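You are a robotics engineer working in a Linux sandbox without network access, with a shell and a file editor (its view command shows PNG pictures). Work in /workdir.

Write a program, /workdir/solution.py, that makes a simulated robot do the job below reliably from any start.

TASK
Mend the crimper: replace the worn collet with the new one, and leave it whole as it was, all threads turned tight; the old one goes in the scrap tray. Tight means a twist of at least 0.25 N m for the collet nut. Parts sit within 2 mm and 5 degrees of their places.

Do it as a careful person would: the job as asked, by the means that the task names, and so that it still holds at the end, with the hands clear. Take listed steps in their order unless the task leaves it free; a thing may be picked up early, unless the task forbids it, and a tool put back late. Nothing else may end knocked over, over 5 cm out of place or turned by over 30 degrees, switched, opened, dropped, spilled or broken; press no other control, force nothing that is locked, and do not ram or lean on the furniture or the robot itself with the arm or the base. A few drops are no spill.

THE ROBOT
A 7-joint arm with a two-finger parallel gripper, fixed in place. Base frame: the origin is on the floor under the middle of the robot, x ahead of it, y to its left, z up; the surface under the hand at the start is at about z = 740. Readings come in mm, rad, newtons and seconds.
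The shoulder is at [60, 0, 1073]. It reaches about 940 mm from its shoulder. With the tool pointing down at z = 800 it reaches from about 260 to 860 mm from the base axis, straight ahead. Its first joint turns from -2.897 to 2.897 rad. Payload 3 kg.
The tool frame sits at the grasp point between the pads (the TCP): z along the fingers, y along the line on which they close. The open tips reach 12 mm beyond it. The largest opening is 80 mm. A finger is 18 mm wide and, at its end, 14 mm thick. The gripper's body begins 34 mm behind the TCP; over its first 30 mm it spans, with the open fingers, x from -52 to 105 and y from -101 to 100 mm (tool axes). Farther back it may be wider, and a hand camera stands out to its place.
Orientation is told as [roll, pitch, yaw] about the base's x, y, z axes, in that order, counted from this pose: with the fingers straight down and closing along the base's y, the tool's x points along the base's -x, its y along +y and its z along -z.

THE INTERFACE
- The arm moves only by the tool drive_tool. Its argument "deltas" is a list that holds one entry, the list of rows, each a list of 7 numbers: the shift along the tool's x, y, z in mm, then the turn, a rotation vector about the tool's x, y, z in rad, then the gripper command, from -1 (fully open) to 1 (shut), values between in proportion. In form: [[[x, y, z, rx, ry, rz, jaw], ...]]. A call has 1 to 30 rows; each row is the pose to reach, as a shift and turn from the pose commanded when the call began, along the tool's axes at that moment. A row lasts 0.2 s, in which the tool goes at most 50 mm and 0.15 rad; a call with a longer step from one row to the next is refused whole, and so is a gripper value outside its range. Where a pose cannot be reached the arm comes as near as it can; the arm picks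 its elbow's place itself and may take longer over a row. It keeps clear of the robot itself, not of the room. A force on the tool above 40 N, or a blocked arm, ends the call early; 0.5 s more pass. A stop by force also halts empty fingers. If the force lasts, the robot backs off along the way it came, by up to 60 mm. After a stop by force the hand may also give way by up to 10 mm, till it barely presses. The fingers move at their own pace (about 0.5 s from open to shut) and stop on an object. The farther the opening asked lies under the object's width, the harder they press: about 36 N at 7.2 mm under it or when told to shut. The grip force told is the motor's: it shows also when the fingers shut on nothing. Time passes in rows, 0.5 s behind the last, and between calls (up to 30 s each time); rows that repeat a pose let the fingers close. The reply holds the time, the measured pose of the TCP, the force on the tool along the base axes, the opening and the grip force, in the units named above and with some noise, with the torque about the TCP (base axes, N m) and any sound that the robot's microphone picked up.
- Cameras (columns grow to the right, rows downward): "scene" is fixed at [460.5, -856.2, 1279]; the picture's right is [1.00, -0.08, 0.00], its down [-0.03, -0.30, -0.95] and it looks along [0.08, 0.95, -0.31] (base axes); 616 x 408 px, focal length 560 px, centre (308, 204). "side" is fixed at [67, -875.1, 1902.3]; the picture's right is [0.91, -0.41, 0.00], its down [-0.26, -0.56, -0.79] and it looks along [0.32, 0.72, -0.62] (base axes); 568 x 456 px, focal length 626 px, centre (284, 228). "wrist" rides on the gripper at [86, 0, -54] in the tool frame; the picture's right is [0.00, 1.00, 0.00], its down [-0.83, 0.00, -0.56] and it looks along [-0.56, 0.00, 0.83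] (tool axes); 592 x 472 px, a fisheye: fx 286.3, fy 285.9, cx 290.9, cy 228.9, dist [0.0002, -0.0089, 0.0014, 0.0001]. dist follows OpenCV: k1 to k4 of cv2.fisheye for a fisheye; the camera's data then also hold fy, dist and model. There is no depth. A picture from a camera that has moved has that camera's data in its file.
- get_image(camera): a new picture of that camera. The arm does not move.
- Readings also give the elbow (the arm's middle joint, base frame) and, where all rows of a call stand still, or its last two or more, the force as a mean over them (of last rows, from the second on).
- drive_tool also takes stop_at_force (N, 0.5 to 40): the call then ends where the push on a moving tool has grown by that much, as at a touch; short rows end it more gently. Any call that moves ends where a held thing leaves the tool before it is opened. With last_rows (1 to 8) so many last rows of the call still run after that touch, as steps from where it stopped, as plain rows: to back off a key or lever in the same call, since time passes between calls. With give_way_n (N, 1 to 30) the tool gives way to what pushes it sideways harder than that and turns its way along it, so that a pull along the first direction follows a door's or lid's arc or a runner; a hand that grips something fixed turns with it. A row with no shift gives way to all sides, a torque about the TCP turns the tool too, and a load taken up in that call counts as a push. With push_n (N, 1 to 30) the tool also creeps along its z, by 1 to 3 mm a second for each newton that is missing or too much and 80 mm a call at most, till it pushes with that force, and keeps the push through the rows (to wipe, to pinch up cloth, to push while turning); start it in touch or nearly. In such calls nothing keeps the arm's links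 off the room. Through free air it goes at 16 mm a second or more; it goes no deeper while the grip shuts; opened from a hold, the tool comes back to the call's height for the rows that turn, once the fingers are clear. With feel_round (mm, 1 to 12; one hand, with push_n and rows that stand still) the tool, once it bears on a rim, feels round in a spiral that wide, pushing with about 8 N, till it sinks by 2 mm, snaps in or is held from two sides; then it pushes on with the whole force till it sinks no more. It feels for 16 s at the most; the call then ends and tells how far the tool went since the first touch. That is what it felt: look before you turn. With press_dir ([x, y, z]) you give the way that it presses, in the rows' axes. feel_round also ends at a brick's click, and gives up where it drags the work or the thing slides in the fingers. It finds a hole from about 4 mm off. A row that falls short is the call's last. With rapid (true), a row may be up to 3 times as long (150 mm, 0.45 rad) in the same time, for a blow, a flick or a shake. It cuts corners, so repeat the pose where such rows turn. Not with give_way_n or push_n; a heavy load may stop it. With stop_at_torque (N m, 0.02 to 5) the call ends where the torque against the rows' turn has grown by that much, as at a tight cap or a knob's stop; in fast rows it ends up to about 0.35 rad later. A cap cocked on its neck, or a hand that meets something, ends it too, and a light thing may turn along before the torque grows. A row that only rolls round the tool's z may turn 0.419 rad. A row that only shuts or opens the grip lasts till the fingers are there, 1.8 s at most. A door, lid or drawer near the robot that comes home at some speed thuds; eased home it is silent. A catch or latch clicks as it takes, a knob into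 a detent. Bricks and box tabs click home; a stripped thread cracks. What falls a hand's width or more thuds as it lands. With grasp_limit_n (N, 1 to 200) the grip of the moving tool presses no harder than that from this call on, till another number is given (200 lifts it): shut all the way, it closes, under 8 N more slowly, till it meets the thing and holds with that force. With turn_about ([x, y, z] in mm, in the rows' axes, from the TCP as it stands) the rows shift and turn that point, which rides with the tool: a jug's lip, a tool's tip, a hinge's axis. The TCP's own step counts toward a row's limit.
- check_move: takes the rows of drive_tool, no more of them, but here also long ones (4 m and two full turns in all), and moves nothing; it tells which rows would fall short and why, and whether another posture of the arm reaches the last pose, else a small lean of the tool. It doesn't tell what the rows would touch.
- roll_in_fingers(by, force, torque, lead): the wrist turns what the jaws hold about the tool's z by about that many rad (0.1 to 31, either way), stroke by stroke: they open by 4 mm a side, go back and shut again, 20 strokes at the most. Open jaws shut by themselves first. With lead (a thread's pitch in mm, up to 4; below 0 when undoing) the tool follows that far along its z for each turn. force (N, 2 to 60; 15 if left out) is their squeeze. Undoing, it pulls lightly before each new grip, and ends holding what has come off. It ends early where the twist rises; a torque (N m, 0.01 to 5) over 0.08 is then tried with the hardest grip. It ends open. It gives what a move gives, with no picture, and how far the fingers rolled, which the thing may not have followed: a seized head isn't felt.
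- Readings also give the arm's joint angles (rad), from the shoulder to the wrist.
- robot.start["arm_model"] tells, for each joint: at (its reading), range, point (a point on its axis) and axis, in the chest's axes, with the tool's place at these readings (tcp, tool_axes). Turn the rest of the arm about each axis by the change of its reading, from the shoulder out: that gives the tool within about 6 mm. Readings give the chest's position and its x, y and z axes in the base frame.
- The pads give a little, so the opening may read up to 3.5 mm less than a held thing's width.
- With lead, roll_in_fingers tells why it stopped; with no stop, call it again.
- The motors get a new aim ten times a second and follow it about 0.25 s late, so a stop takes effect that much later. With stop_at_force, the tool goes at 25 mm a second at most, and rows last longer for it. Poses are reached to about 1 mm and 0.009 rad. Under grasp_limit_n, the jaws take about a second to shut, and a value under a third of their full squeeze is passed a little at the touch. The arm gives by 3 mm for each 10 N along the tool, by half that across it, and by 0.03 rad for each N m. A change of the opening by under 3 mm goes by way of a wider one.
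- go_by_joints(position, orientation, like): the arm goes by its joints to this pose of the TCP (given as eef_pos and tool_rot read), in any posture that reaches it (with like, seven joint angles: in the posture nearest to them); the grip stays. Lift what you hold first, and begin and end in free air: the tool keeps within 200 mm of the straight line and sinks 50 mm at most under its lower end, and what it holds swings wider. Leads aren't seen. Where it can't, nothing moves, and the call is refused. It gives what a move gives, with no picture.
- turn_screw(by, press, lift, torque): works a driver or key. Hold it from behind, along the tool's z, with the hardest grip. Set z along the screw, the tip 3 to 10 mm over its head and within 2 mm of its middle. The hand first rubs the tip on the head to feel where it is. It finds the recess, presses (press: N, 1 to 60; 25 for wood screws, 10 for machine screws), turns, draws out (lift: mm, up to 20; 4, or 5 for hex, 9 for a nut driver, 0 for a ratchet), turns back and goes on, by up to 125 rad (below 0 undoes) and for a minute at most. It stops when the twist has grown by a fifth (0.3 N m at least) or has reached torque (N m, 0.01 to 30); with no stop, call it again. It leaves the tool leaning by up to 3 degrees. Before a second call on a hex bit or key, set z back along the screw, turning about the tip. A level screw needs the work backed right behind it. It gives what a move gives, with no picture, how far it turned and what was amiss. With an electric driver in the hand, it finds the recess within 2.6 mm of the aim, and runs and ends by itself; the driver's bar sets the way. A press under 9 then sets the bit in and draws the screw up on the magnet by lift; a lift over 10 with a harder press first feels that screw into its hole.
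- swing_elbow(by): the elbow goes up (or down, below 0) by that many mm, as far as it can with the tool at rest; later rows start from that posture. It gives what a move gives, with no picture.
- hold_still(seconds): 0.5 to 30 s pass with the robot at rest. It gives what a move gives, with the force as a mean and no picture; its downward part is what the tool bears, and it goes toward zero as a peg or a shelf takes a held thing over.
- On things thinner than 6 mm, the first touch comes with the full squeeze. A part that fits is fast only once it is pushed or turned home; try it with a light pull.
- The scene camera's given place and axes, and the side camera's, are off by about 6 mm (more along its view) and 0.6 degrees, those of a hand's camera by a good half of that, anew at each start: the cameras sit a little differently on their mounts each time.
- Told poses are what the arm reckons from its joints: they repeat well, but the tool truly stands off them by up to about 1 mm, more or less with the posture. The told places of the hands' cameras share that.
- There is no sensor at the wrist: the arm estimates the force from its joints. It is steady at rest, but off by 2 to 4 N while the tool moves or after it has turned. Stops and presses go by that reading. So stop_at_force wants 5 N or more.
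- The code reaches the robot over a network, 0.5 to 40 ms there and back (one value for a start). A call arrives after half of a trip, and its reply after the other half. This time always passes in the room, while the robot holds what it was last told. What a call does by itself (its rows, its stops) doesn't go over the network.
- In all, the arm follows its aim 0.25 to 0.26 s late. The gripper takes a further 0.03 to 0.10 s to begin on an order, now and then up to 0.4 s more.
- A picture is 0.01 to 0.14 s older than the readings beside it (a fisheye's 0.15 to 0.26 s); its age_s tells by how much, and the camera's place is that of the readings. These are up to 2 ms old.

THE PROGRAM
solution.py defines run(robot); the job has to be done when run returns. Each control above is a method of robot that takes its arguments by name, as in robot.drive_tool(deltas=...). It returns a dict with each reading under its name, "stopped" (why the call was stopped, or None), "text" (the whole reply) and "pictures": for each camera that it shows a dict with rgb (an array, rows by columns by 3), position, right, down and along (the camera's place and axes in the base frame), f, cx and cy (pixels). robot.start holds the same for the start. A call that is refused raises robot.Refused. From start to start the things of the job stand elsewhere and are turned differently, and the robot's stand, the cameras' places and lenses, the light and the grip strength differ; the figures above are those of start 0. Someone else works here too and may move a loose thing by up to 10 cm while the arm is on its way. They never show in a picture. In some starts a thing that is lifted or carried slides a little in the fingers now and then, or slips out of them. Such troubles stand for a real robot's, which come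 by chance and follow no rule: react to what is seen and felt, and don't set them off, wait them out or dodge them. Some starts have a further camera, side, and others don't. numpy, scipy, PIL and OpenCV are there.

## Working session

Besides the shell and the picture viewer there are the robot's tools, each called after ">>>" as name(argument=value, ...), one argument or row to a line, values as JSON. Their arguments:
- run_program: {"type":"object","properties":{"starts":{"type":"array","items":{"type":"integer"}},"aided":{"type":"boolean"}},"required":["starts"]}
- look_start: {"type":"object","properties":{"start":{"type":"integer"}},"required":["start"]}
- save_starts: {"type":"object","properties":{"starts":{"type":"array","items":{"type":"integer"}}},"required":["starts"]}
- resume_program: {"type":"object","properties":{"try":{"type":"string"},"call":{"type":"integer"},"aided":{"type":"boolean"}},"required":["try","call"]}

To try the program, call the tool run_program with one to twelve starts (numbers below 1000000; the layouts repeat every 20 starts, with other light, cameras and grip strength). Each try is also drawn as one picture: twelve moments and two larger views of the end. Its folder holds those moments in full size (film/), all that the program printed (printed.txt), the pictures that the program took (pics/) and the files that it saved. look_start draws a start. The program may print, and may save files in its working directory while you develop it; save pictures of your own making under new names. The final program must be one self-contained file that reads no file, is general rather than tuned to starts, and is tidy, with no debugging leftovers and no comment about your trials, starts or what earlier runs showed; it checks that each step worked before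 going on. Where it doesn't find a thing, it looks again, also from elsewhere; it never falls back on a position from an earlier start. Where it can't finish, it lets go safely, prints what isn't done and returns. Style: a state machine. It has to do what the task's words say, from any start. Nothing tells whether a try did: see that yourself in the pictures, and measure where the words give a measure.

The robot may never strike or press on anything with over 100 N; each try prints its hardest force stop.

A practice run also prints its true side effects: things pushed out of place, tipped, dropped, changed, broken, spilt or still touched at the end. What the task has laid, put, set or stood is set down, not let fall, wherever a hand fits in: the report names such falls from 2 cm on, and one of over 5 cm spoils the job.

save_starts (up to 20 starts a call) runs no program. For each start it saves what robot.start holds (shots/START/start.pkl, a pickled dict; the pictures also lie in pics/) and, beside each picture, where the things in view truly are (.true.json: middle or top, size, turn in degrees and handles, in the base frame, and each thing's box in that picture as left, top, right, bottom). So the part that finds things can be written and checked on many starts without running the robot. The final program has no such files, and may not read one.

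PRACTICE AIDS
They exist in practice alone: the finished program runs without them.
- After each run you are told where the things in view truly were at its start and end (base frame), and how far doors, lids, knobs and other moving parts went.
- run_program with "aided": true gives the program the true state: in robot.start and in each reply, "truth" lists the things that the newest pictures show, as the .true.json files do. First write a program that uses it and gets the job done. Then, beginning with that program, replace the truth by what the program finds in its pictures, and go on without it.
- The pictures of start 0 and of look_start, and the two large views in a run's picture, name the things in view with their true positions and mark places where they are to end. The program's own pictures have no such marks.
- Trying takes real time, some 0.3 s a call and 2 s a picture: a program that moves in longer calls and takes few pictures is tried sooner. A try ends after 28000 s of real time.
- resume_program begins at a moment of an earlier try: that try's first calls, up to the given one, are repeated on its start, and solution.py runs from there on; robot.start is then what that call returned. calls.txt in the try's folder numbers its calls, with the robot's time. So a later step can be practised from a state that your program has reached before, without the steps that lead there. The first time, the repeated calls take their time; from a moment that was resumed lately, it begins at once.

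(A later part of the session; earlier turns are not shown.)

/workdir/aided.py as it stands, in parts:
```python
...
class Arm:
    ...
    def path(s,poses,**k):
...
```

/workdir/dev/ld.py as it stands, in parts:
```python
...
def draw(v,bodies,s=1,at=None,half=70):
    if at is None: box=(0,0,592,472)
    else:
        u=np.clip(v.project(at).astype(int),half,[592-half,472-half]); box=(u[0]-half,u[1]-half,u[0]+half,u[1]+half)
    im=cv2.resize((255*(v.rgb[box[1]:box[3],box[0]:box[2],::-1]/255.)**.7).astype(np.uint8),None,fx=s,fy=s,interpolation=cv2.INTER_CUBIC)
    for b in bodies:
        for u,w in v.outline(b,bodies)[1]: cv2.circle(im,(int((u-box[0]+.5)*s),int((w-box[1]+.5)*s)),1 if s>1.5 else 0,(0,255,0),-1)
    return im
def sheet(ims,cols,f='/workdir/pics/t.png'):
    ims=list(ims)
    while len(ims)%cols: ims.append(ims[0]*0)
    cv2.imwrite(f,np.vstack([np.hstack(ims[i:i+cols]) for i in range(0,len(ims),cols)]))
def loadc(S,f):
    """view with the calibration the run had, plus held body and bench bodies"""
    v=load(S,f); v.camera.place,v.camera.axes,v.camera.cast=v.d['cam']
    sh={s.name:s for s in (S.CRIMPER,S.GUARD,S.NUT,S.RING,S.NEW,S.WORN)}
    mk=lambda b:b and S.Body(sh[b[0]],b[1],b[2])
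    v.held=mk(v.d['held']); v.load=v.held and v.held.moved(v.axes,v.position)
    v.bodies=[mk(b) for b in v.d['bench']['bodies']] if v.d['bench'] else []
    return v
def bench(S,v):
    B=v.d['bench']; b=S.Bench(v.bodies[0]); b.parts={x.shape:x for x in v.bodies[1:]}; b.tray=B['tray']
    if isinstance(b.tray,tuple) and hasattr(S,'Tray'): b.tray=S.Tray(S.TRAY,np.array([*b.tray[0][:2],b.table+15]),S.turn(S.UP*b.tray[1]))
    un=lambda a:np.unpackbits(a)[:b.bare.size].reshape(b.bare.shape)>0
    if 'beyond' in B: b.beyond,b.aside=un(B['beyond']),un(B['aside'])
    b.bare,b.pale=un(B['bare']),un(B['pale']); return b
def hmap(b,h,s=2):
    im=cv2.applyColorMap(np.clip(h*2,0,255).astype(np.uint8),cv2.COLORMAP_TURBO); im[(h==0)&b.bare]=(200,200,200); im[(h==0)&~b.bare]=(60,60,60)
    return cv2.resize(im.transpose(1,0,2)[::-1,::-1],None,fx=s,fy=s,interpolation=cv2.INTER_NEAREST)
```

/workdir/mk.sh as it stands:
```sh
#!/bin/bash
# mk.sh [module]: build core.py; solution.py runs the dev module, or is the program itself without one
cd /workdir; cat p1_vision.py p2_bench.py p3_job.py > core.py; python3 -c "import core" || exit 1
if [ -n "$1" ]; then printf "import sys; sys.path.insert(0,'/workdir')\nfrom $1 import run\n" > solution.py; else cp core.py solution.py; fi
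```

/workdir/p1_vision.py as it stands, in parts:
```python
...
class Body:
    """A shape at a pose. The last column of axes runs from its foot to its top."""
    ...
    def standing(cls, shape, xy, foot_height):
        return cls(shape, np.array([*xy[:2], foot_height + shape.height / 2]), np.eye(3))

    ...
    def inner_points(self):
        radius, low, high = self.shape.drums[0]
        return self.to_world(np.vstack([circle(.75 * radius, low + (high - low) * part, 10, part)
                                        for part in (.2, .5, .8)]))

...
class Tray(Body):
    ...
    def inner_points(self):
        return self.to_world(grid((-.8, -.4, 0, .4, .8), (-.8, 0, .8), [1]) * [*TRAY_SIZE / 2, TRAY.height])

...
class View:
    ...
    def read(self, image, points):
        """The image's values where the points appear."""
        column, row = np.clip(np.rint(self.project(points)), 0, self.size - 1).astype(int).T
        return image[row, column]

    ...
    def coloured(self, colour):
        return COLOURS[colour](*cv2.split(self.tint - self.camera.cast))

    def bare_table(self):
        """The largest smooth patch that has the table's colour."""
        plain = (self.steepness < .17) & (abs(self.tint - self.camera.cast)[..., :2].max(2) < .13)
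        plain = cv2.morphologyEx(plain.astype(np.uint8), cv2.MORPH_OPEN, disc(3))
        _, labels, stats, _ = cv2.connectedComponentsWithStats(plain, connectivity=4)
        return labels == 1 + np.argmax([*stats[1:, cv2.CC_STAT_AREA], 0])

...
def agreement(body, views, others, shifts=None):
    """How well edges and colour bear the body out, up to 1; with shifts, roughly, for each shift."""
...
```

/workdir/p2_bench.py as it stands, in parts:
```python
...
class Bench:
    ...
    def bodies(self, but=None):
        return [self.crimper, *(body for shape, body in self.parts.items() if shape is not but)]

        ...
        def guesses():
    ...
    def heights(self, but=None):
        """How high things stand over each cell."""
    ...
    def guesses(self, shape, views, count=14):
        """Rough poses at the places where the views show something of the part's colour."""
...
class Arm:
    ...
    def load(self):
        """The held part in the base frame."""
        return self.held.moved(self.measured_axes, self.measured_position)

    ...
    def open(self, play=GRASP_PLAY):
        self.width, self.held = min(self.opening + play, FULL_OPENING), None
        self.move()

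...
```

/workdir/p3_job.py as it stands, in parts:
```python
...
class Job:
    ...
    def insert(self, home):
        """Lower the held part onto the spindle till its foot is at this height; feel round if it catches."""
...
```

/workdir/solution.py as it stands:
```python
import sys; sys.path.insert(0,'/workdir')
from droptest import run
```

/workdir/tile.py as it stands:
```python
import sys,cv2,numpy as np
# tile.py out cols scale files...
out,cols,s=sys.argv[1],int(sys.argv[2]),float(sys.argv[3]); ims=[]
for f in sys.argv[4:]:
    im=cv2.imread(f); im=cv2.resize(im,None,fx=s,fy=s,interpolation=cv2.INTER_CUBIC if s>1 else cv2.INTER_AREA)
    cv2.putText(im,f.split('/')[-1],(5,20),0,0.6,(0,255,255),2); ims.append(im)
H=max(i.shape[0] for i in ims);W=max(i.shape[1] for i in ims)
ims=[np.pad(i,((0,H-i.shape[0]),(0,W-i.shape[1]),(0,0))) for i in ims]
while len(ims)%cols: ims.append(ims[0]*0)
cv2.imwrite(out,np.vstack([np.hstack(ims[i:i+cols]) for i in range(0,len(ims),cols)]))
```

```bash
cd /workdir; for s in 7 4 6; do echo "== $s"; grep -v "^Done" runs/029_start$s/log.txt | tail -n +3 | cut -c1-175 | awk 'NR<=70' | tail -32; done
```

```text
== 7
  #11 locate finger guard [460.73 369.12 818.78] lean 0.00 0.86 err [ 0.73 -0.88 -0.22] true tilt 0
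    take [-0.15  0.   12.72] [ 0. -0. -1.] o 58.3 yaw 0.00 tilt 0.00
    ! pop  [460.2, 368.9, 885.8] o 57.8 t 55.2
  #12 hold [-0.51 -0.04 12.72] 0.179 0.30 err [-1.62 -0.04 15.58] true tilt 8
  #13 hold [ 4.49 -0.08  8.8 ] -0.402 0.64 err [-3.5  -0.25 20.95] true tilt 2
  #14 hold [ 3.05 -0.04  8.77] -0.402 0.32 err [-12.02  -0.86  16.14] true tilt 31
    touch True foot [317.76 367.79 757.74] lean 0.00 yaw -0.00 tilt -0.40 t 75.8
Setback (take off the finger guard): the part didn't touch down where the table should be
  #15 hold [0.81 0.07 8.94] -0.387 0.47 err [-9.18  0.07  8.54] true tilt 26
  #16 hold [0.82 0.04 8.94] -0.387 0.45 err [-9.09 -0.17  8.34] true tilt 26
    !  stopped in row 4: the force on the tool passed its limit at 40 N (the readings are from af [313.3, 367.1, 795.7] o 57.8 t 86.1
Setback (free the hand): the arm was stopped in row 4: the force on the tool passed its limit at 40 N (the readings are from after the stop); the commanded pose is now the mea
  #17 hold [0.92 0.08 8.94] -0.387 0.44 err [-8.98 -0.04  8.5 ] true tilt 26
    touch True foot [315.56 370.01 757.99] lean 0.01 yaw -0.00 tilt -0.40 t 94.0
Setback (free the hand): the part didn't touch down where the table should be
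  #18 hold [1.02 0.23 8.95] -0.387 0.45 err [-9.07 -0.45  8.06] true tilt 25
    touch True foot [315.87 369.6  757.75] lean 0.01 yaw -0.00 tilt -0.40 t 101.8
Setback (free the hand): the part didn't touch down where the table should be
  #19 hold [1.19 0.19 8.95] -0.387 0.42 err [-8.63 -0.38  8.39] true tilt 24
    touch True foot [316.59 368.84 756.99] lean 0.01 yaw -0.00 tilt -0.40 t 109.6
Setback (free the hand): the part didn't touch down where the table should be
  #20 hold [1.31 0.32 8.95] -0.387 0.39 err [-8.23 -0.17  8.34] true tilt 20
    touch True foot [316.38 368.97 755.54] lean 0.01 yaw -0.00 tilt -0.40 t 117.5
Setback (free the hand): the part didn't touch down where the table should be
Not done: take off the finger guard; take off the collet nut; take off the thrust ring; put the worn collet in the scrap tray; fit the new collet; fit the thrust ring; screw t
  #21 hold [1.49 0.39 8.96] -0.387 0.37 err [-7.3  -0.4   8.67] true tilt 17
    touch True foot [316.91 368.66 754.97] lean 0.01 yaw -0.00 tilt -0.40 t 125.7
Setback (give up): the part didn't touch down where the table should be
    touch True foot [316.31 368.74 754.97] lean 0.01 yaw -0.00 tilt -0.40 t 126.8
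== 4
  #11 locate finger guard [509.63 169.53 817.72] lean 0.00 0.84 err [-0.37 -0.47 -1.28] true tilt 0
    ! pop  [509.4, 169.6, 830.6] o 58.2 t 52.0
    take [-0.22  0.   12.88] [-0. -0. -1.] o 58.2 yaw 0.00 tilt 0.00
  #12 hold [-0.45  0.19 12.83] -0.001 0.83 err [-0.24 -0.01 -1.73] true tilt 0
    touch True foot [364.56 168.51 738.87] lean 0.00 yaw -0.00 tilt -0.00 t 63.5
  #13 locate finger guard [363.94 168.66 767.72] lean 0.00 0.83 err [-1.06 -0.34 -1.28] true tilt 0
  #14 locate collet nut [509.28 169.33 823.02] lean 0.00 0.79 err [-0.72 -0.67 -0.98] true tilt 0
    take [-0.01  0.    4.5 ] [ 0. -0. -1.] o 42.9 yaw 1.42 tilt 0.00
    !  stopped in row 3: the held thing left the tool; the commanded pose is now the measured one [501.8, 160.2, 873.2] o 0.0 t 159.4
DROP collet nut [501.8 160.2 873.2]
Setback (take off the collet nut): the collet nut slipped out of the fingers
  #18 inspect [509.21 169.42 828.31] [ 0.01 -0.    1.  ] 0.79
  #18 search collet nut [509.21 169.44 828.17] [ 0.01 -0.    1.  ] err [-0.79 -0.56 -1.83] true tilt 0
  #19 locate collet nut [509.17 169.35 828.34] lean 0.01 0.80 err [-0.83 -0.65 -1.66] true tilt 0
    !  stopped in row 3: the force on the tool passed its limit at 40 N (the readings are from af [510.0, 168.7, 832.3] o 42.2 t 198.8
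Setback (take off the collet nut): the arm was stopped in row 3: the force on the tool passed its limit at 40 N (the readings are from after the stop); the commanded pose is n
  #20 locate collet nut [509.12 169.4  828.29] lean 0.01 0.80 err [-0.88 -0.6  -1.71] true tilt 0
    !  stopped in row 3: the force on the tool passed its limit at 40 N (the readings are from af [509.5, 169.2, 832.7] o 42.2 t 213.2
Setback (take off the collet nut): the arm was stopped in row 3: the force on the tool passed its limit at 40 N (the readings are from after the stop); the commanded pose is n
  #21 locate collet nut [509.11 169.42 828.71] lean 0.01 0.80 err [-0.89 -0.58 -1.29] true tilt 0
    !  stopped in row 4: the force on the tool passed its limit at 40 N (the readings are from af [509.1, 169.8, 832.8] o 42.6 t 228.6
Setback (take off the collet nut): the arm was stopped in row 4: the force on the tool passed its limit at 40 N (the readings are from after the stop); the commanded pose is n
  #22 locate collet nut [509.09 169.43 828.7 ] lean 0.01 0.80 err [-0.91 -0.57 -1.3 ] true tilt 0
    !  stopped in row 5: the force on the tool passed its limit at 40 N (the readings are from af [508.6, 169.5, 833.7] o 42.9 t 242.9
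Setback (take off the collet nut): the arm was stopped in row 5: the force on the tool passed its limit at 40 N (the readings are from after the stop); the commanded pose is n
  #23 locate collet nut [509.08 169.44 828.72] lean 0.01 0.81 err [-0.92 -0.56 -1.28] true tilt 0
    !  stopped in row 5: the force on the tool passed its limit at 40 N (the readings are from af [508.1, 170.0, 832.9] o 42.9 t 256.3
Setback (take off the collet nut): the arm was stopped in row 5: the force on the tool passed its limit at 40 N (the readings are from after the stop); the commanded pose is n
Not done: take off the collet nut; take off the thrust ring; put the worn collet in the scrap tray; fit the new collet; fit the thrust ring; screw the collet nut on and tighte
== 6
  #19 locate collet nut [402.33 308.86 761.22] lean 1.57 0.54 err [ 0.33 -0.14 -0.78] true tilt 90
  #20 locate collet nut [401.58 309.73 761.22] lean 1.57 0.57 err [-0.42  0.73 -0.78] true tilt 90
    take [-3.2   0.    1.67] [ 0.9  -0.   -0.44] o 42.5 yaw 0.27 tilt -0.45
  #21 hold [-3.14  0.16  1.65] 1.115 0.84 err [-0.34  0.71 -0.09] true tilt 12
    touch True foot [348.44 474.1  744.11] lean 0.22 yaw 0.40 tilt 0.90 t 213.1
  #22 locate collet nut [343.9  469.17 756.29] lean 0.00 0.73 err [-0.1   0.17  0.29] true tilt 0
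  #23 locate thrust ring [509.18 320.44 830.79] lean 0.00 0.87 err [-0.82  0.44 -0.21] true tilt 0
    take [0.35 0.   9.41] [-0.  0. -1.] o 29.1 yaw 0.00 tilt 0.00
  #24 hold [-1.28  0.07 11.12] 0.041 0.77 err [ 1.48  0.41 -1.2 ] true tilt 1
  #25 hold [-1.31  0.04 11.11] 0.041 0.77 err [ 0.3  -0.22 -1.15] true tilt 1
    touch True foot [381.63 307.31 738.75] lean 0.01 yaw -0.00 tilt 0.04 t 245.7
  #26 locate thrust ring [380.08 307.27 745.79] lean 0.00 0.84 err [-0.92  0.27 -0.21] true tilt 0
  #27 locate worn collet [509.18 320.57 819.79] lean 0.00 0.68 err [-0.82  0.57 -0.21] true tilt 0
    take [1.05 0.   9.71] [-0.  0. -1.] o 18.9 yaw 0.00 tilt 0.00
  #28 hold [0.81 0.21 9.7 ] -0.003 0.66 err [-1.12  0.64 -0.51] true tilt 0
    touch True foot [580.4  477.   743.79] lean 0.01 yaw -0.00 tilt -0.00 t 272.0
  #29 locate worn collet [579.94 476.07 762.79] lean 0.00 0.73 err [-1.06  0.07 -0.21] true tilt 0
  #31 locate new collet [362.33 388.94 758.79] lean 0.00 0.75 err [-0.67 -0.06 -0.21] true tilt 0
    take [1.37 0.   7.71] [ 0.  0. -1.] o 18.9 yaw -0.00 tilt 0.00
Setback (fit the new collet): the new collet slipped out of the fingers
  #35 inspect [353.49 434.26 757.94] [ 0.01  0.01 -1.  ] 0.85
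  #35 search new collet [353.46 434.34 758.15] [-0.    0.01 -1.  ] err [-0.54  0.34 -0.85] true tilt 180
  #36 locate new collet [353.33 434.17 758.15] lean 3.13 0.76 err [-0.67  0.17 -0.85] true tilt 180
  #37 locate new collet [353.43 434.22 758.15] lean 3.13 0.76 err [-0.57  0.22 -0.85] true tilt 180
    take [-0.45  0.   -1.18] [0.38 0.   0.92] o 19.2 yaw 1.80 tilt -0.40
DROP new collet [401.5 223.7 820.2]
Setback (fit the new collet): the new collet slipped out of the fingers
Setback (fit the new collet): a pose was out of reach
Setback (fit the new collet): a pose was out of reach
Setback (fit the new collet): a pose was out of reach
Setback (fit the new collet): a pose was out of reach
Not done: fit the new collet; fit the thrust ring; screw the collet nut on and tighten it; fit the finger guard; check the finished job
```

```bash
cd /workdir && for s in 9 10; do echo "== $s"; grep -v "^Done" runs/029_start$s/log.txt | tail -28 | cut -c1-175; done; echo; grep -B6 -A8 "passed its limit\|40 N" runs/029_start0/log.txt | cut -c1-170
```

```text
== 9
    take [ 7.52  0.   11.06] [ 0.57 -0.    0.82] o 57.4 yaw -0.00 tilt -0.60
  #18 hold [ 7.41 -0.06 10.2 ] 2.527 0.91 err [-0.14 -0.73  1.29] true tilt 94
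    touch True foot [524.68 218.25 772.47] lean 1.63 yaw -0.80 tilt 0.90 t 111.6
  #19 locate finger guard [507.68 240.1  769.24] lean 1.57 0.89 err [-0.32 -0.9   0.24] true tilt 90
    take [-11.12   0.     9.05] [ 0.85  0.   -0.52] o 57.4 yaw -0.80 tilt -0.55
  #20 hold [-11.26  -0.06   9.02] 1.025 0.97 err [ 0.32 -0.42 -0.03] true tilt 7
    touch True foot [560.68 221.55 743.57] lean 0.12 yaw -0.80 tilt 0.90 t 138.7
  #21 locate finger guard [557.48 224.05 768.84] lean 0.00 0.87 err [ 0.48 -0.95 -0.16] true tilt 0
  #22 locate collet nut [609.95 369.21 824.59] lean 0.00 0.77 err [-0.05 -0.79  0.59] true tilt 0
    take [0.01 0.   4.5 ] [-0. -0. -1.] o 42.2 yaw 1.64 tilt 0.00
  #23 hold [ 0.91 -0.03  4.53] -0.002 0.80 err [-0.2  -1.11  0.47] true tilt 0
    touch True foot [473.4  368.65 740.77] lean 0.00 yaw -0.00 tilt -0.00 t 250.3
  #24 locate collet nut [474.09 368.35 756.34] lean 0.00 0.80 err [ 0.09 -0.65  0.34] true tilt 0
  #25 locate thrust ring [609.66 369.12 830.84] lean 0.00 0.91 err [-0.34 -0.88 -0.16] true tilt 0
    take [0.06 0.   8.26] [-0.  0. -1.] o 29.1 yaw 0.00 tilt 0.00
  #26 hold [-0.58 -0.16  8.25] -0.002 0.73 err [ 0.3  -0.84  0.15] true tilt 0
    touch True foot [486.7  455.16 740.05] lean 0.00 yaw -0.00 tilt -0.00 t 276.6
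  #27 locate thrust ring [487.   455.42 745.84] lean 0.00 0.87 err [-0.   -0.58 -0.16] true tilt 0
  #28 locate worn collet [609.66 369.11 819.84] lean 0.00 0.62 err [-0.34 -0.89 -0.16] true tilt 0
    take [-0.24  0.    9.16] [-0.  0. -1.] o 18.9 yaw 0.00 tilt 0.00
DROP worn collet [676.9 520.8 856.5]
Setback (put the worn collet in the scrap tray): the worn collet slipped out of the fingers
Setback (put the worn collet in the scrap tray): a pose was out of reach
Setback (put the worn collet in the scrap tray): a pose was out of reach
Setback (put the worn collet in the scrap tray): a pose was out of reach
Setback (put the worn collet in the scrap tray): a pose was out of reach
Setback (put the worn collet in the scrap tray): a pose was out of reach
Not done: put the worn collet in the scrap tray; fit the new collet; fit the thrust ring; screw the collet nut on and tighten it; fit the finger guard; check the finished job
== 10
  calibrated [559.46 219.02 739.35] [-1.25  0.54  2.27]
  #10 search new collet [561.04  56.05 758.35] [0. 0. 1.] err [-0.96 -0.95 -0.65] true tilt 0
  #11 locate finger guard [559.64 218.87 818.35] lean 0.00 0.86 err [-0.36 -1.13 -0.65] true tilt 0
    take [ 0.12  0.   12.45] [-0.01  0.   -1.  ] o 58.2 yaw 0.00 tilt 0.00
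    ! pop  [559.1, 218.9, 885.7] o 58.2 t 53.7
  #12 hold [ 0.35  0.15 12.43] -0.005 0.85 err [-0.89 -0.35  0.07] true tilt 0
    touch True foot [414.2  218.26 739.57] lean 0.00 yaw -0.00 tilt -0.01 t 62.3
  #13 locate finger guard [414.3  218.4  768.35] lean 0.00 0.85 err [-0.7  -0.6  -0.65] true tilt 0
  #14 locate collet nut [559.36 219.   823.44] lean 0.00 0.79 err [-0.64 -1.   -0.56] true tilt 0
    take [0.  0.  4.5] [ 0.  0. -1.] o 42.9 yaw 1.47 tilt 0.00
    ! thud  [480.2, 83.6, 873.3] o 56.7 t 159.4
DROP collet nut [480.2  83.6 873.3]
Setback (take off the collet nut): the collet nut slipped out of the fingers
  #18 inspect [ 731.05 -187.19  754.06] [-0.13 -0.02 -0.99] False
  #20 inspect [ 705.7  -141.4   754.44] [-0.03 -0.08  1.  ] False
    !  stopped in row 24: the force on the tool passed its limit at 61 N (the readings are from a [847.6, -120.5, 853.3] o 79.5 t 207.0
Setback (take off the collet nut): the arm was stopped in row 24: the force on the tool passed its limit at 61 N (the readings are from after the stop); the commanded pose is 
Setback (take off the collet nut): a pose was out of reach
  #27 inspect [799.58 147.64 761.28] [-0.97 -0.18 -0.15] False
  #29 inspect [782.47 175.05 760.49] [ 0.89  0.44 -0.09] False
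  #31 inspect [ 676.17 -101.47  760.55] [ 0.99 -0.06  0.09] 0.38
  #31 search collet nut [665.52 -92.64 762.88] [-0.02  1.   -0.  ] err [ 170.52 -202.64    6.88] true tilt 0
    !  stopped in row 14: the force on the tool passed its limit at 44 N (the readings are from a [865.9, -26.2, 883.5] o 79.8 t 309.0
Setback (take off the collet nut): a pose was out of reach
Setback (take off the collet nut): a pose was out of reach
  #38 inspect [ 667.47 -136.49  760.58] [-0.74  0.67  0.01] False
Setback (take off the collet nut): a pose was out of reach
Not done: take off the collet nut; take off the thrust ring; put the worn collet in the scrap tray; fit the new collet; fit the thrust ring; screw the collet nut on and tighte

  #39 locate collet nut [509.4  154.42 756.18] lean 0.00 0.73 err [-0.6   0.42  0.18] true tilt 0
    take [0.2  0.   4.22] [ 0.  0. -1.] o 42.2 yaw -0.00 tilt 0.00
  #40 hold [0.37 0.01 4.21] -0.000 0.84 err [-0.17  0.23 -0.01] true tilt 0
    touch True foot [609.49 320.07 813.09] lean 0.00 yaw 0.00 tilt -0.00 t 361.3
  #41 locate collet nut [609.62 320.15 828.83] lean 0.00 0.76 err [-0.38  0.15 -1.17] true tilt 0
    roll 17.802 None [609.6, 319.8, 829.8] [0.0, -0.002, -1.819] 
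    roll 2.164 the force on the tool passed its limit at 40 N (the readings are from after the stop); the commanded pose is now the measured one [609.6, 319.9, 830.0] [0.
    roll 3.456 the twist at the wrist rose to the torque asked for [607.3, 320.5, 830.5] [0.002, 0.007, 2.901] 
Twist on the collet nut: 0.25 N m
    roll 2.147 the twist at the wrist rose to the torque asked for [610.0, 320.2, 829.6] [0.001, -0.002, 1.173] 
Twist on the collet nut: 0.49 N m
  #42 locate collet nut [609.67 320.27 823.88] lean 0.00 0.81 err [-0.33  0.27 -0.12] true tilt 0
Done: screw the collet nut on and tighten it
  #43 locate finger guard [463.89 322.13 768.68] lean 0.00 0.82 err [-0.11  0.13 -0.32] true tilt 0
    take [-0.29  0.   13.22] [-0. -0. -1.] o 58.1 yaw -0.00 tilt 0.00
```

```bash
cd /workdir && ls runs/029_start10/*.png | sed -n '14,24p'; python3 tile.py pics/t.png 3 0.9 runs/029_start10/x_01[5-9]_*.png runs/029_start10/x_020_*.png && echo ok
```

```text
runs/029_start10/x_013_locate.png
runs/029_start10/x_014_locate.png
runs/029_start10/x_015_lookouts.png
runs/029_start10/x_016_lookouts.png
runs/029_start10/x_017_inspect.png
runs/029_start10/x_018_inspect.png
runs/029_start10/x_019_inspect.png
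runs/029_start10/x_020_inspect.png
runs/029_start10/x_021_inspect.png
runs/029_start10/x_022_lookouts.png
runs/029_start10/x_023_lookouts.png
ok
```

View /workdir/pics/t.png

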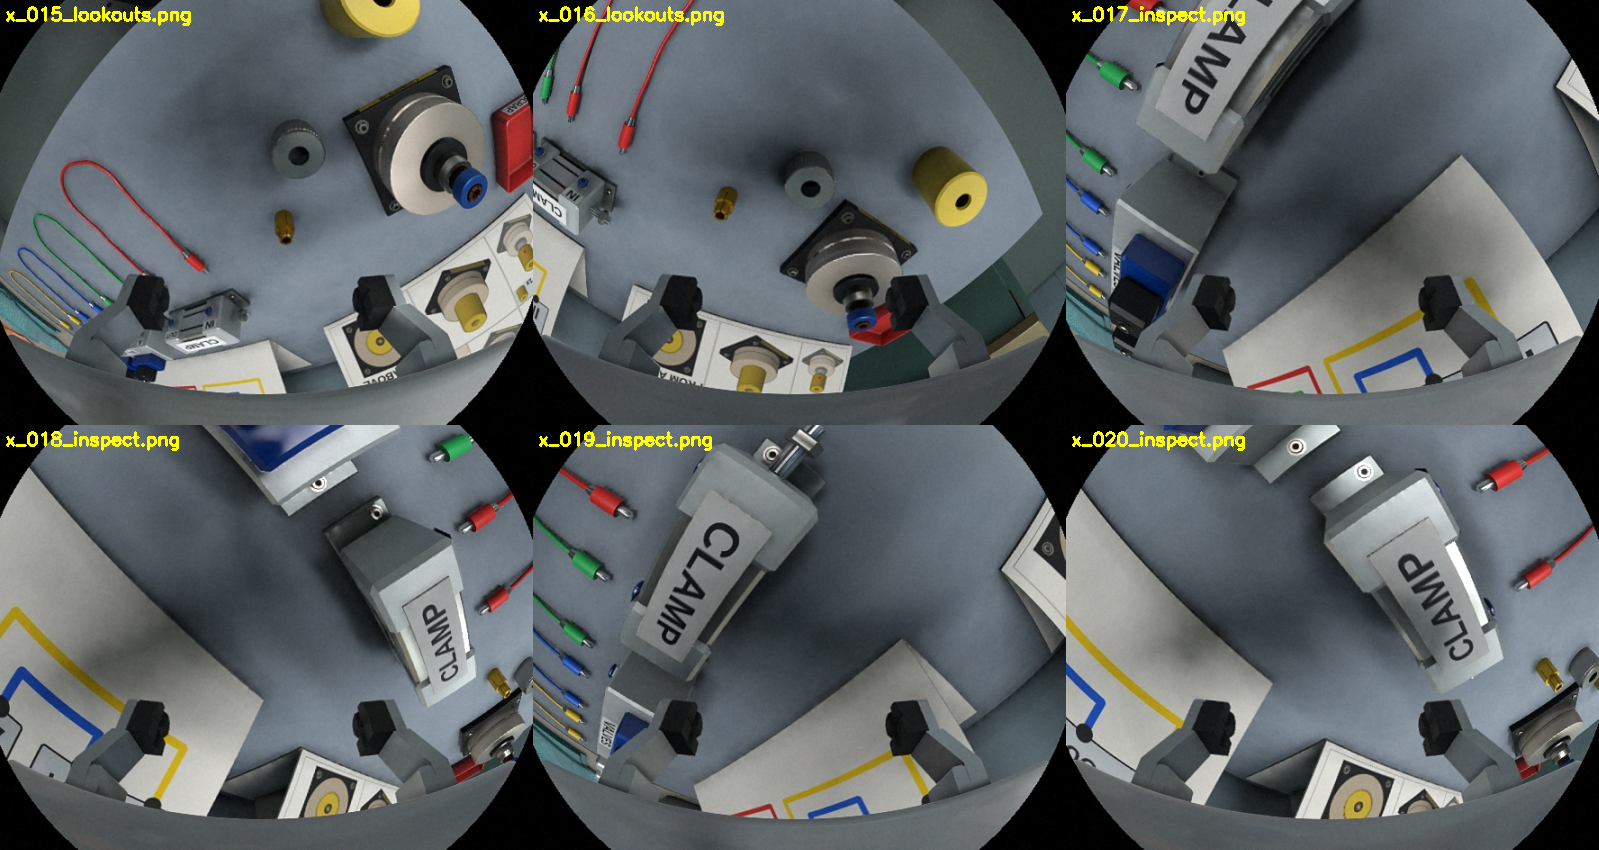

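```bash
cd /workdir && cat > /tmp/g1.py <<'EOF'
import sys; sys.path.insert(0,'/workdir/dev')
from ld import *; import core as S
vs=[loadc(S,f'/workdir/runs/029_start10/x_0{n}_lookouts.png') for n in (15,16)]
b=bench(S,vs[1]); print(vs[0].camera.cast)
g=b.guesses(S.NUT,vs); print([p.centre for p in g[::26]])
T=S.Body.standing(S.NUT,[495-.6,110-.8],b.table)
for v in vs:
    print(S.agreement(T,[v],b.bodies()), np.median(v.read(v.tint,T.inner_points())-v.camera.cast,axis=0))
ims=[]
for v in vs:
    im=draw(v,[T]); m=v.coloured('grey')&~v.bare_table(); im[m]=im[m]//2+np.array([0,0,127],np.uint8); ims.append(im)
h=hmap(b,b.heights(),2); ims.append(cv2.resize(h,(592,472)))
sheet(ims,3)
EOF
python3 /tmp/g1.py
```

```text
[-0.09 -0.12  0.  ]
[array([ 717.46, -180.98,  755.85]), array([ 744.46, -180.98,  755.85]), array([ 771.46, -180.98,  755.85]), array([ 609.46, -153.98,  755.85]), array([ 708.46, -153.98,  755.85]), array([ 735.46, -153.98,  755.85]), array([ 762.46, -153.98,  755.85]), array([ 753.46, -126.98,  755.85]), array([ 609.46, -117.98,  755.85]), array([ 771.46, -108.98,  755.85]), array([843.46, -99.98, 755.85]), array([870.46, -99.98, 755.85]), array([609.46, -90.98, 755.85]), array([933.46, -90.98, 755.85])]
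0.7126121812384941 [0.   0.07 4.42]
0.7251272105397034 [0.   0.07 4.43]
```

```bash
cd /workdir && grep -n -B7 "198.8 s" runs/029_start4/calls.txt; ls runs/029_start4/*.pkl | tail -7 | head -4; tail -25 runs/029_start6/calls.txt | tr '\n' ';'; echo; ls runs/029_start6/*.png | tail -8; python3 tile.py pics/t.png 3 0.9 runs/029_start4/x_019_*.png runs/029_start7/x_012_*.png runs/029_start7/x_013_*.png $(ls runs/029_start6/x_*lookouts.png | tail -2) $(ls runs/029_start9/x_*lookouts.png | sed -n 3p) && echo ok
```

```text
127-127 189.4 s get_image
128-128 190.5 s drive_tool
129-129 191.4 s drive_tool
130-130 194.3 s drive_tool
131-131 195.3 s drive_tool
132-132 196.8 s drive_tool
133-133 197.9 s drive_tool
134:134 198.8 s drive_tool
runs/029_start4/x_017_inspect.pkl
runs/029_start4/x_018_inspect.pkl
runs/029_start4/x_019_locate.pkl
runs/029_start4/x_020_locate.pkl
235 319.1 s get_image;236 320.2 s check_move;237 321.1 s drive_tool;238 322.4 s hold_still;239 322.4 s get_image;240 323.4 s check_move;241 324.4 s drive_tool;242 325.3 s drive_tool;243 328.4 s drive_tool;244 329.5 s drive_tool;245 330.6 s drive_tool;246 331.3 s check_move;247 332.5 s drive_tool;248 336.4 s drive_tool;249 339.0 s drive_tool;250 340.1 s drive_tool;251 341.3 s drive_tool;252 342.6 s drive_tool;253 344.3 s drive_tool;254 345.7 s drive_tool;255 346.6 s drive_tool;256 347.4 s drive_tool;257 348.3 s drive_tool;258 349.1 s drive_tool;259 350.1 s drive_tool;
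runs/029_start6/x_030_holds_scrap.png
runs/029_start6/x_031_locate.png
runs/029_start6/x_032_lookouts.png
runs/029_start6/x_033_lookouts.png
runs/029_start6/x_034_inspect.png
runs/029_start6/x_035_inspect.png
runs/029_start6/x_036_locate.png
runs/029_start6/x_037_locate.png
ok
```

View /workdir/pics/t.png

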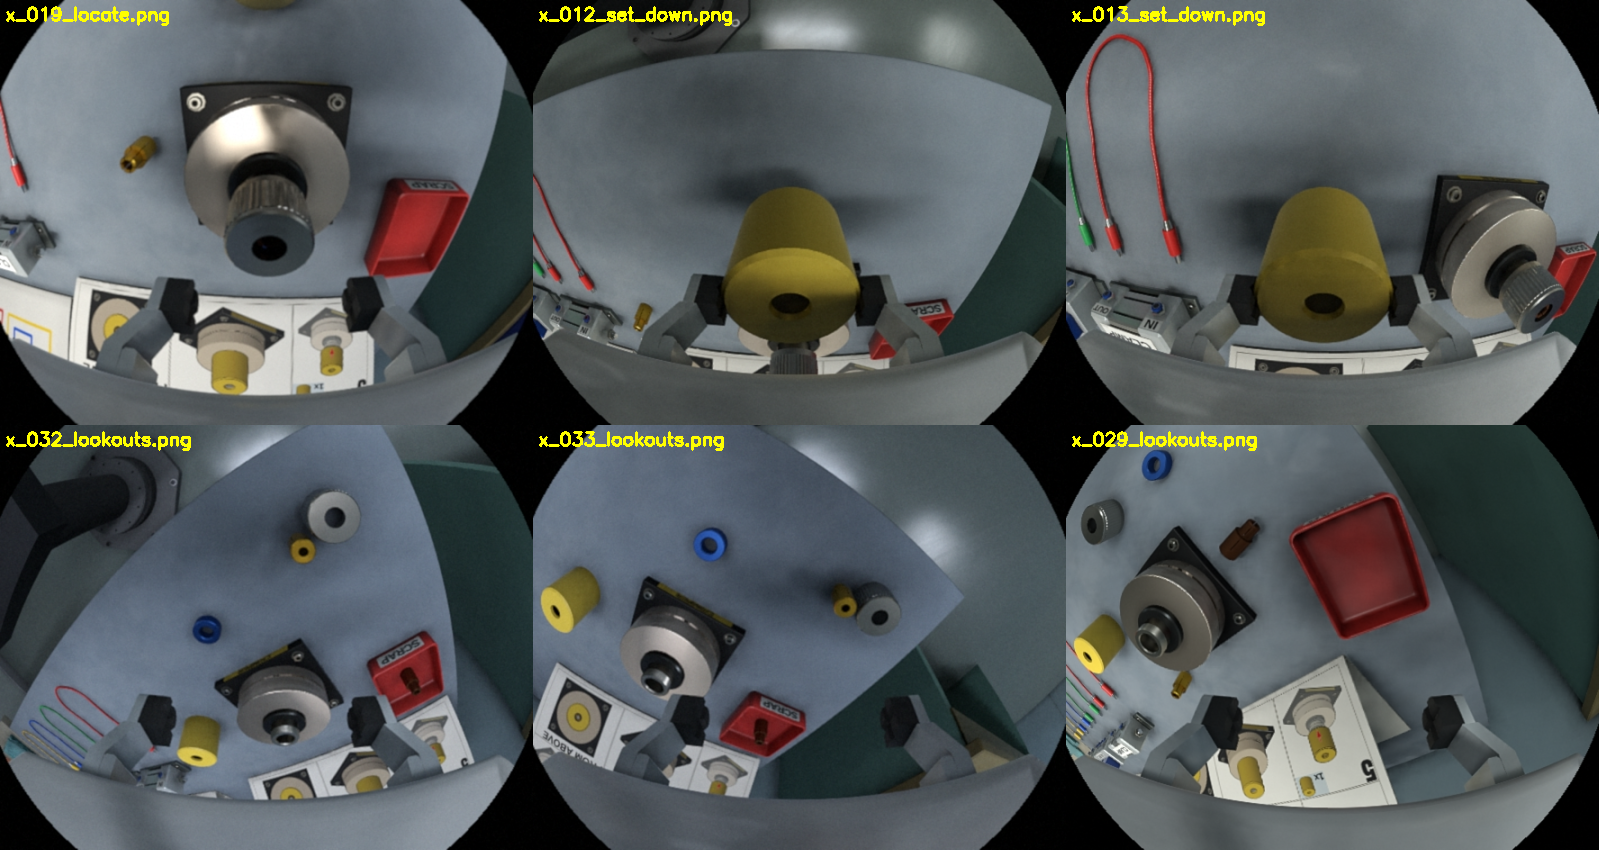

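View /workdir/runs/029_start6/film.png

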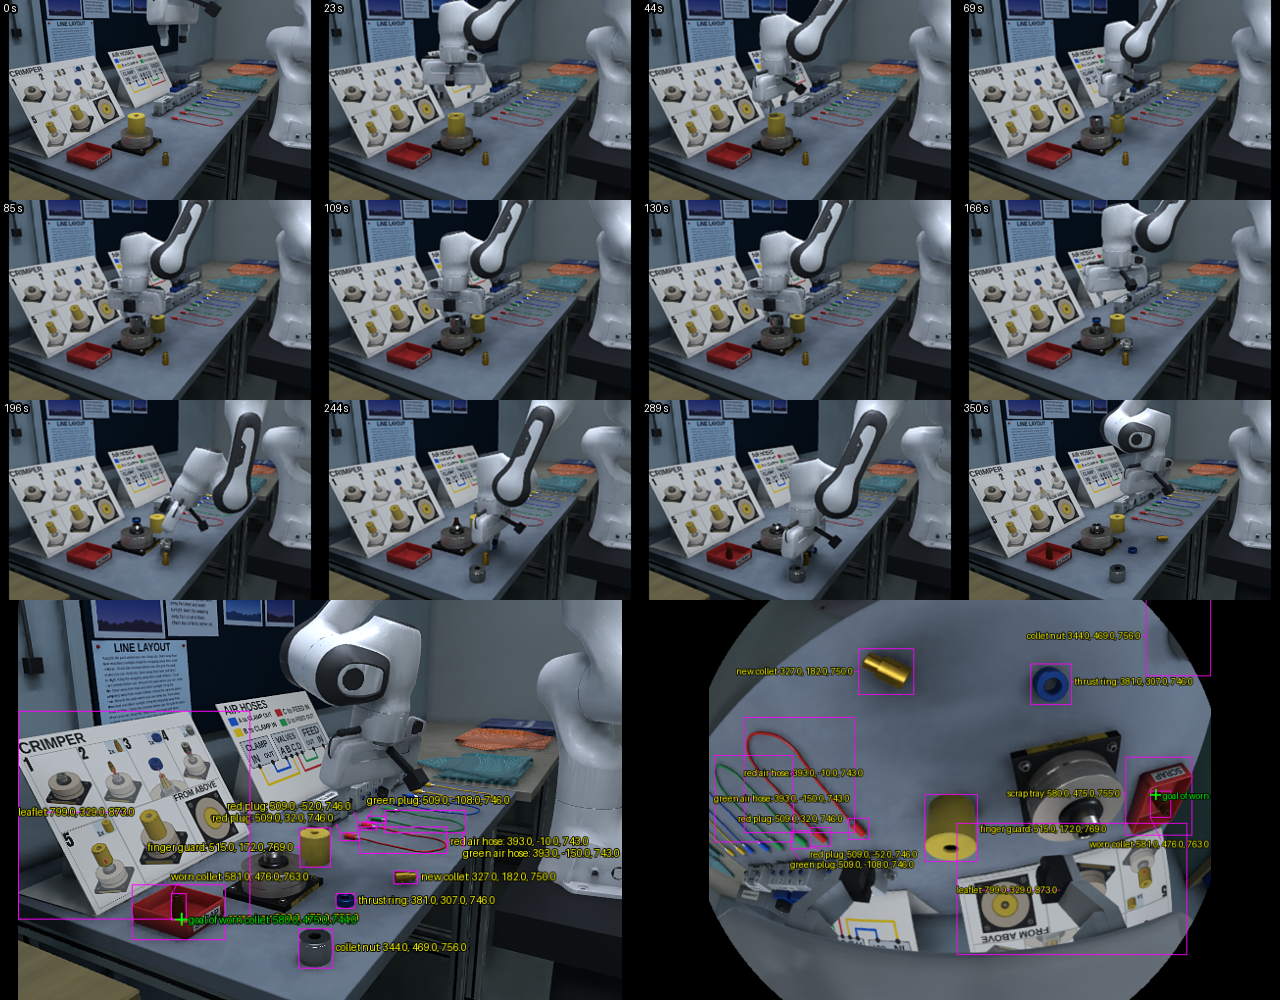

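```bash
cd /workdir && cat > exp9.py <<'EOF'
import sys; sys.path.insert(0,'/workdir')
import numpy as np, core as S
def run(robot):
    r=robot.start; print(r['text'][:1200])
    r=robot.swing_elbow(by=300); print(r['text'][:900])
EOF
./mk.sh exp9; python3 - <<'EOF'
import pickle,glob
for s in (6,9,12):
  print(s)
  for f in sorted(glob.glob(f'/workdir/runs/029_start{s}/x_*.pkl'))[9::2]:
    r=pickle.load(open(f,'rb'))['last']; print(' ',f[-20:-4].split('x_')[-1].ljust(16),r['eef_pos'],[round(x,1) for x in r['tool_rot']],[round(x,2) for x in r['joint angles']],r['elbow'][2])
EOF
```

```text
6
  010_survey       [510.2, 320.9, 880.1] [0.0, -0.0, 0.0] [0.81, 0.31, -0.18, 2.21, 0.09, 0.62, 0.55] 1349.9
  012_set_down     [514.8, 172.1, 845.9] [0.0, -0.0, -0.0] [0.64, 0.25, -0.26, 2.45, 0.14, 0.45, 0.26] 1360.1
  014_locate       [509.7, 320.5, 878.3] [-0.0, 0.0, -0.0] [0.82, 0.31, -0.2, 2.21, 0.1, 0.63, 0.55] 1349.1
  016_lookouts     [436.6, 308.2, 910.2] [0.0, -0.0, 0.6] [0.62, 0.08, 0.07, 2.44, -0.01, 0.62, 0.09] 1381.1
  018_inspect      [403.3, 309.8, 832.8] [0.0, 0.0, -2.9] [0.15, 0.27, 0.53, 2.52, -0.35, 0.41, -2.42] 1359.2
  020_locate       [398.7, 307.8, 821.4] [-0.0, -0.5, 0.3] [1.45, 0.39, -0.49, 2.7, 0.47, -0.28, 0.27] 1337.9
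  022_locate       [349.5, 474.3, 810.9] [0.0, -0.0, 0.0] [1.72, 0.59, -0.66, 2.16, 0.65, 0.59, 0.58] 1298.0
  024_set_down     [381.1, 307.3, 819.9] [0.0, -0.0, -0.0] [1.63, 0.34, -0.76, 2.55, 0.61, 0.4, 0.33] 1351.2
  026_locate       [382.6, 307.1, 811.3] [0.0, -0.0, 0.0] [1.59, 0.37, -0.72, 2.53, 0.66, 0.4, 0.29] 1346.3
  028_set_down     [579.6, 476.4, 833.2] [0.0, -0.0, -0.0] [1.24, 0.9, -0.63, 1.53, 0.61, 0.91, 0.42] 1217.9
  _030_holds_scrap [581.3, 477.1, 821.1] [0.0, -0.0, 0.8] [1.13, 0.87, -0.48, 1.52, 0.49, 0.86, -0.32] 1220.2
  032_lookouts     [362.9, 389.2, 908.5] [0.0, 0.0, -0.6] [2.03, 0.23, -1.1, 2.41, 0.34, 0.65, 1.26] 1372.2
  034_inspect      [354.7, 434.7, 816.7] [0.0, 0.0, -0.9] [1.87, 0.6, -0.84, 2.25, 0.81, 0.62, 1.32] 1302.1
  036_locate       [354.7, 434.4, 812.1] [-0.0, -0.4, 1.8] [0.77, 0.4, 0.25, 2.35, 1.06, 0.22, -1.84] 1331.9
9
  010_survey       [609.5, 371.8, 879.7] [-0.0, -0.0, 0.0] [0.36, 0.59, 0.26, 1.76, -0.2, 0.81, 0.72] 1291.2
  012_lookouts     [494.1, 368.8, 909.4] [0.0, 0.0, -0.6] [0.43, 0.3, 0.27, 2.14, -0.11, 0.72, 1.38] 1351.9
  014_inspect      [447.6, 377.3, 847.8] [-0.0, -0.0, -0.9] [0.59, 0.35, 0.18, 2.25, -0.12, 0.55, 1.76] 1341.2
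  016_locate       [447.5, 377.0, 835.1] [0.0, -0.6, -0.0] [1.58, 0.52, -0.83, 2.34, -1.19, 0.09, 2.07] 1321.2
  018_set_down     [512.7, 229.3, 835.8] [0.0, 0.9, -0.8] [0.35, 0.56, -0.13, 2.0, 0.84, 1.31, 0.48] 1298.9
  020_set_down     [558.4, 224.5, 850.4] [0.0, 0.9, -0.8] [0.45, 0.64, -0.3, 1.83, 0.88, 1.46, 0.49] 1279.0
  022_locate       [609.8, 369.0, 878.9] [-0.0, -0.0, 0.0] [0.92, 0.61, -0.37, 1.76, 0.29, 0.83, 0.42] 1288.0
  024_locate       [473.2, 368.4, 810.6] [0.0, -0.0, -0.0] [1.03, 0.48, -0.28, 2.19, 0.27, 0.5, 0.54] 1317.0
  026_set_down     [485.7, 455.3, 818.4] [0.0, -0.0, -0.0] [1.08, 0.61, -0.27, 1.93, 0.26, 0.63, 0.65] 1285.9
  028_locate       [609.9, 368.7, 878.6] [0.0, -0.0, -0.0] [0.85, 0.59, -0.29, 1.76, 0.23, 0.81, 0.45] 1289.9
  030_lookouts     [675.9, 519.0, 910.0] [0.0, 0.0, 0.6] [0.69, 1.24, 0.02, 0.5, -0.01, 1.41, 0.1] 1099.1
  032_lookouts     [675.2, 519.3, 909.3] [0.0, -0.0, 0.6] [0.69, 1.19, 0.02, 0.59, -0.02, 1.36, 0.1] 1115.0
  034_lookouts     [672.6, 522.7, 909.9] [-0.0, -0.0, 0.6] [0.71, 1.2, 0.0, 0.56, -0.01, 1.38, 0.11] 1109.1
  036_lookouts     [499.6, 369.4, 910.0] [-0.0, 0.0, 0.6] [0.72, 0.3, -0.02, 2.12, 0.01, 0.72, 0.09] 1351.0
  038_lookouts     [630.3, 199.3, 910.7] [-0.0, -0.0, 0.6] [0.44, 0.37, -0.11, 2.01, 0.06, 0.76, -0.3] 1338.0
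  040_lookouts     [629.7, 519.4, 909.7] [-0.0, 0.0, 0.6] [0.73, 0.91, 0.02, 1.09, -0.02, 1.15, 0.15] 1202.0
  042_lookouts     [644.9, 555.0, 909.6] [0.0, -0.0, 0.6] [0.75, 1.28, 0.04, 0.42, -0.04, 1.44, 0.17] 1084.0
  044_lookouts     [499.4, 369.2, 909.6] [-0.0, 0.0, 0.6] [0.72, 0.3, -0.02, 2.12, 0.0, 0.72, 0.1] 1351.1
  046_lookouts     [629.3, 198.8, 909.2] [0.0, 0.0, 0.6] [0.44, 0.37, -0.11, 2.01, 0.06, 0.77, -0.3] 1336.9
  048_lookouts     [629.8, 519.0, 909.6] [0.0, 0.0, 0.6] [0.75, 0.91, -0.02, 1.09, 0.02, 1.14, 0.13] 1201.9
  050_lookouts     [643.3, 555.7, 910.0] [-0.0, 0.0, 0.6] [0.74, 1.24, 0.06, 0.49, -0.06, 1.41, 0.17] 1096.9
  052_lookouts     [499.9, 369.5, 910.0] [0.0, -0.0, 0.6] [0.72, 0.29, -0.02, 2.13, 0.01, 0.72, 0.09] 1350.9
  054_lookouts     [629.9, 199.4, 909.3] [0.0, 0.0, 0.6] [0.45, 0.38, -0.11, 2.0, 0.07, 0.77, -0.31] 1337.0
  056_lookouts     [629.9, 519.3, 910.1] [0.0, -0.0, 0.6] [0.74, 0.91, -0.01, 1.1, 0.01, 1.14, 0.13] 1202.9
12
  010_survey       [607.2, 271.6, 879.6] [-0.0, -0.0, 0.0] [0.35, 0.44, 0.12, 1.99, -0.08, 0.71, 0.52] 1323.1
  012_lookouts     [465.7, 268.3, 909.8] [-0.0, -0.0, -0.6] [0.42, 0.08, 0.16, 2.44, -0.03, 0.62, 1.2] 1381.0
  014_inspect      [474.7, 266.6, 848.1] [-0.0, -0.0, -0.9] [0.51, 0.25, 0.05, 2.42, -0.04, 0.48, 1.5] 1358.9
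  016_locate       [475.0, 266.9, 831.6] [-0.0, 0.0, 0.0] [0.39, 0.29, 0.17, 2.42, -0.11, 0.44, 0.65] 1352.2
  018_locate       [609.9, 269.1, 877.7] [-0.0, 0.0, 0.0] [0.32, 0.45, 0.14, 1.98, -0.09, 0.72, 0.52] 1321.0
  020_locate       [548.2, 129.8, 810.7] [-0.0, 0.0, -0.0] [0.13, 0.37, 0.12, 2.37, -0.11, 0.41, 0.34] 1338.0
  022_lookouts     [609.3, 268.8, 909.4] [-0.0, 0.0, -0.6] [0.37, 0.39, 0.09, 1.98, -0.04, 0.78, 1.08] 1333.9
  024_inspect      [609.9, 268.8, 894.8] [-0.0, 0.0, -0.9] [0.43, 0.42, 0.02, 1.98, -0.01, 0.75, 1.36] 1328.2
  026_locate       [609.5, 269.1, 888.2] [0.0, 0.0, 0.0] [0.3, 0.43, 0.16, 1.98, -0.1, 0.73, 0.52] 1325.0
  028_locate       [476.3, 406.0, 810.9] [-0.0, 0.0, 0.6] [0.48, 0.54, 0.29, 2.08, -0.28, 0.56, 0.36] 1303.1
  030_set_down     [677.7, 423.9, 830.1] [-0.0, -0.0, 0.0] [0.5, 0.93, 0.14, 1.27, -0.14, 0.95, 0.67] 1196.1
  _032_holds_scrap [678.3, 424.2, 821.5] [0.0, 0.0, 0.8] [0.41, 0.97, 0.27, 1.25, -0.27, 0.96, -0.07] 1186.1
  034_lookouts     [643.4, 186.8, 908.9] [-0.0, -0.0, -0.6] [0.35, 0.39, -0.04, 1.97, 0.02, 0.77, 0.9] 1332.9
  036_inspect      [704.2, 111.6, 810.6] [-0.0, -0.0, -0.3] [0.21, 0.68, -0.04, 1.79, 0.03, 0.67, 0.41] 1266.9
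  038_locate       [707.2, 110.5, 812.7] [-0.0, -0.3, 2.9] [-0.31, 0.96, 0.6, 1.41, -0.37, 1.23, -2.55] 1199.1
  040_lookouts     [412.2, 366.1, 909.5] [-0.0, 0.0, -0.6] [0.58, 0.14, 0.23, 2.37, -0.05, 0.64, 1.44] 1374.9
  042_inspect      [524.9, 249.6, 821.0] [0.0, 0.0, -1.1] [0.52, 0.38, -0.03, 2.3, 0.02, 0.46, 1.58] 1335.0
  044_inspect      [537.6, 232.6, 820.9] [0.0, -0.0, -1.3] [0.48, 0.39, -0.03, 2.29, 0.02, 0.46, 1.75] 1333.8
  046_lookouts     [499.7, 268.6, 909.2] [0.0, -0.0, -0.6] [0.28, 0.16, 0.27, 2.34, -0.07, 0.64, 1.19] 1373.0
  048_inspect      [407.2, 368.7, 810.3] [0.0, 0.0, -0.7] [0.61, 0.38, 0.18, 2.37, -0.17, 0.41, 1.65] 1336.9
  050_locate       [407.4, 369.3, 810.4] [-0.0, 0.0, -0.7] [0.62, 0.38, 0.18, 2.36, -0.16, 0.41, 1.65] 1337.0
  052_lookouts     [406.2, 370.5, 910.0] [0.0, 0.0, -0.6] [1.61, 0.19, -0.78, 2.37, 0.22, 0.65, 1.26] 1373.0
  054_inspect      [473.0, 332.9, 818.2] [0.0, 0.0, -0.5] [1.38, 0.51, -0.66, 2.25, 0.61, 0.55, 0.73] 1316.1
  056_locate       [467.9, 336.5, 819.4] [-0.0, 0.6, 2.6] [1.61, 0.57, -0.81, 2.33, -0.74, 0.35, -1.05] 1308.0
  058_set_down     [635.0, 139.6, 829.0] [-0.0, 0.9, -0.4] [0.44, 1.08, -0.55, 1.18, 0.77, 1.92, 0.22] 1160.8
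  060_insert       [609.7, 268.7, 856.7] [0.0, 0.0, -0.0] [1.19, 0.67, -0.78, 1.95, 0.67, 0.8, 0.03] 1285.0
  062_locate       [476.7, 406.1, 810.7] [0.0, 0.0, 0.6] [1.37, 0.63, -0.59, 2.06, 0.59, 0.63, -0.22] 1288.9
  064_locate       [609.5, 269.3, 889.0] [-0.0, -0.0, -0.0] [1.21, 0.6, -0.81, 1.96, 0.58, 0.83, 0.09] 1301.8
  066_insert       [610.3, 269.2, 873.0] [0.0, -0.0, 0.0] [1.19, 0.63, -0.78, 1.95, 0.61, 0.81, 0.06] 1294.9
  068_locate       [609.2, 269.7, 878.2] [0.0, 0.0, -0.0] [0.56, 0.45, -0.11, 1.99, 0.07, 0.71, 0.41] 1322.1
  070_insert       [608.8, 269.4, 896.1] [-0.0, 0.0, -0.0] [0.59, 0.42, -0.14, 1.98, 0.08, 0.75, 0.41] 1329.1
  072_locate       [679.1, 424.2, 822.1] [0.0, 0.0, 0.8] [0.56, 0.95, 0.05, 1.26, -0.05, 0.93, -0.17] 1191.0
  074_locate       [609.6, 269.1, 882.1] [-0.0, 0.0, -0.0] [0.55, 0.44, -0.1, 1.98, 0.06, 0.72, 0.41] 1323.1
```

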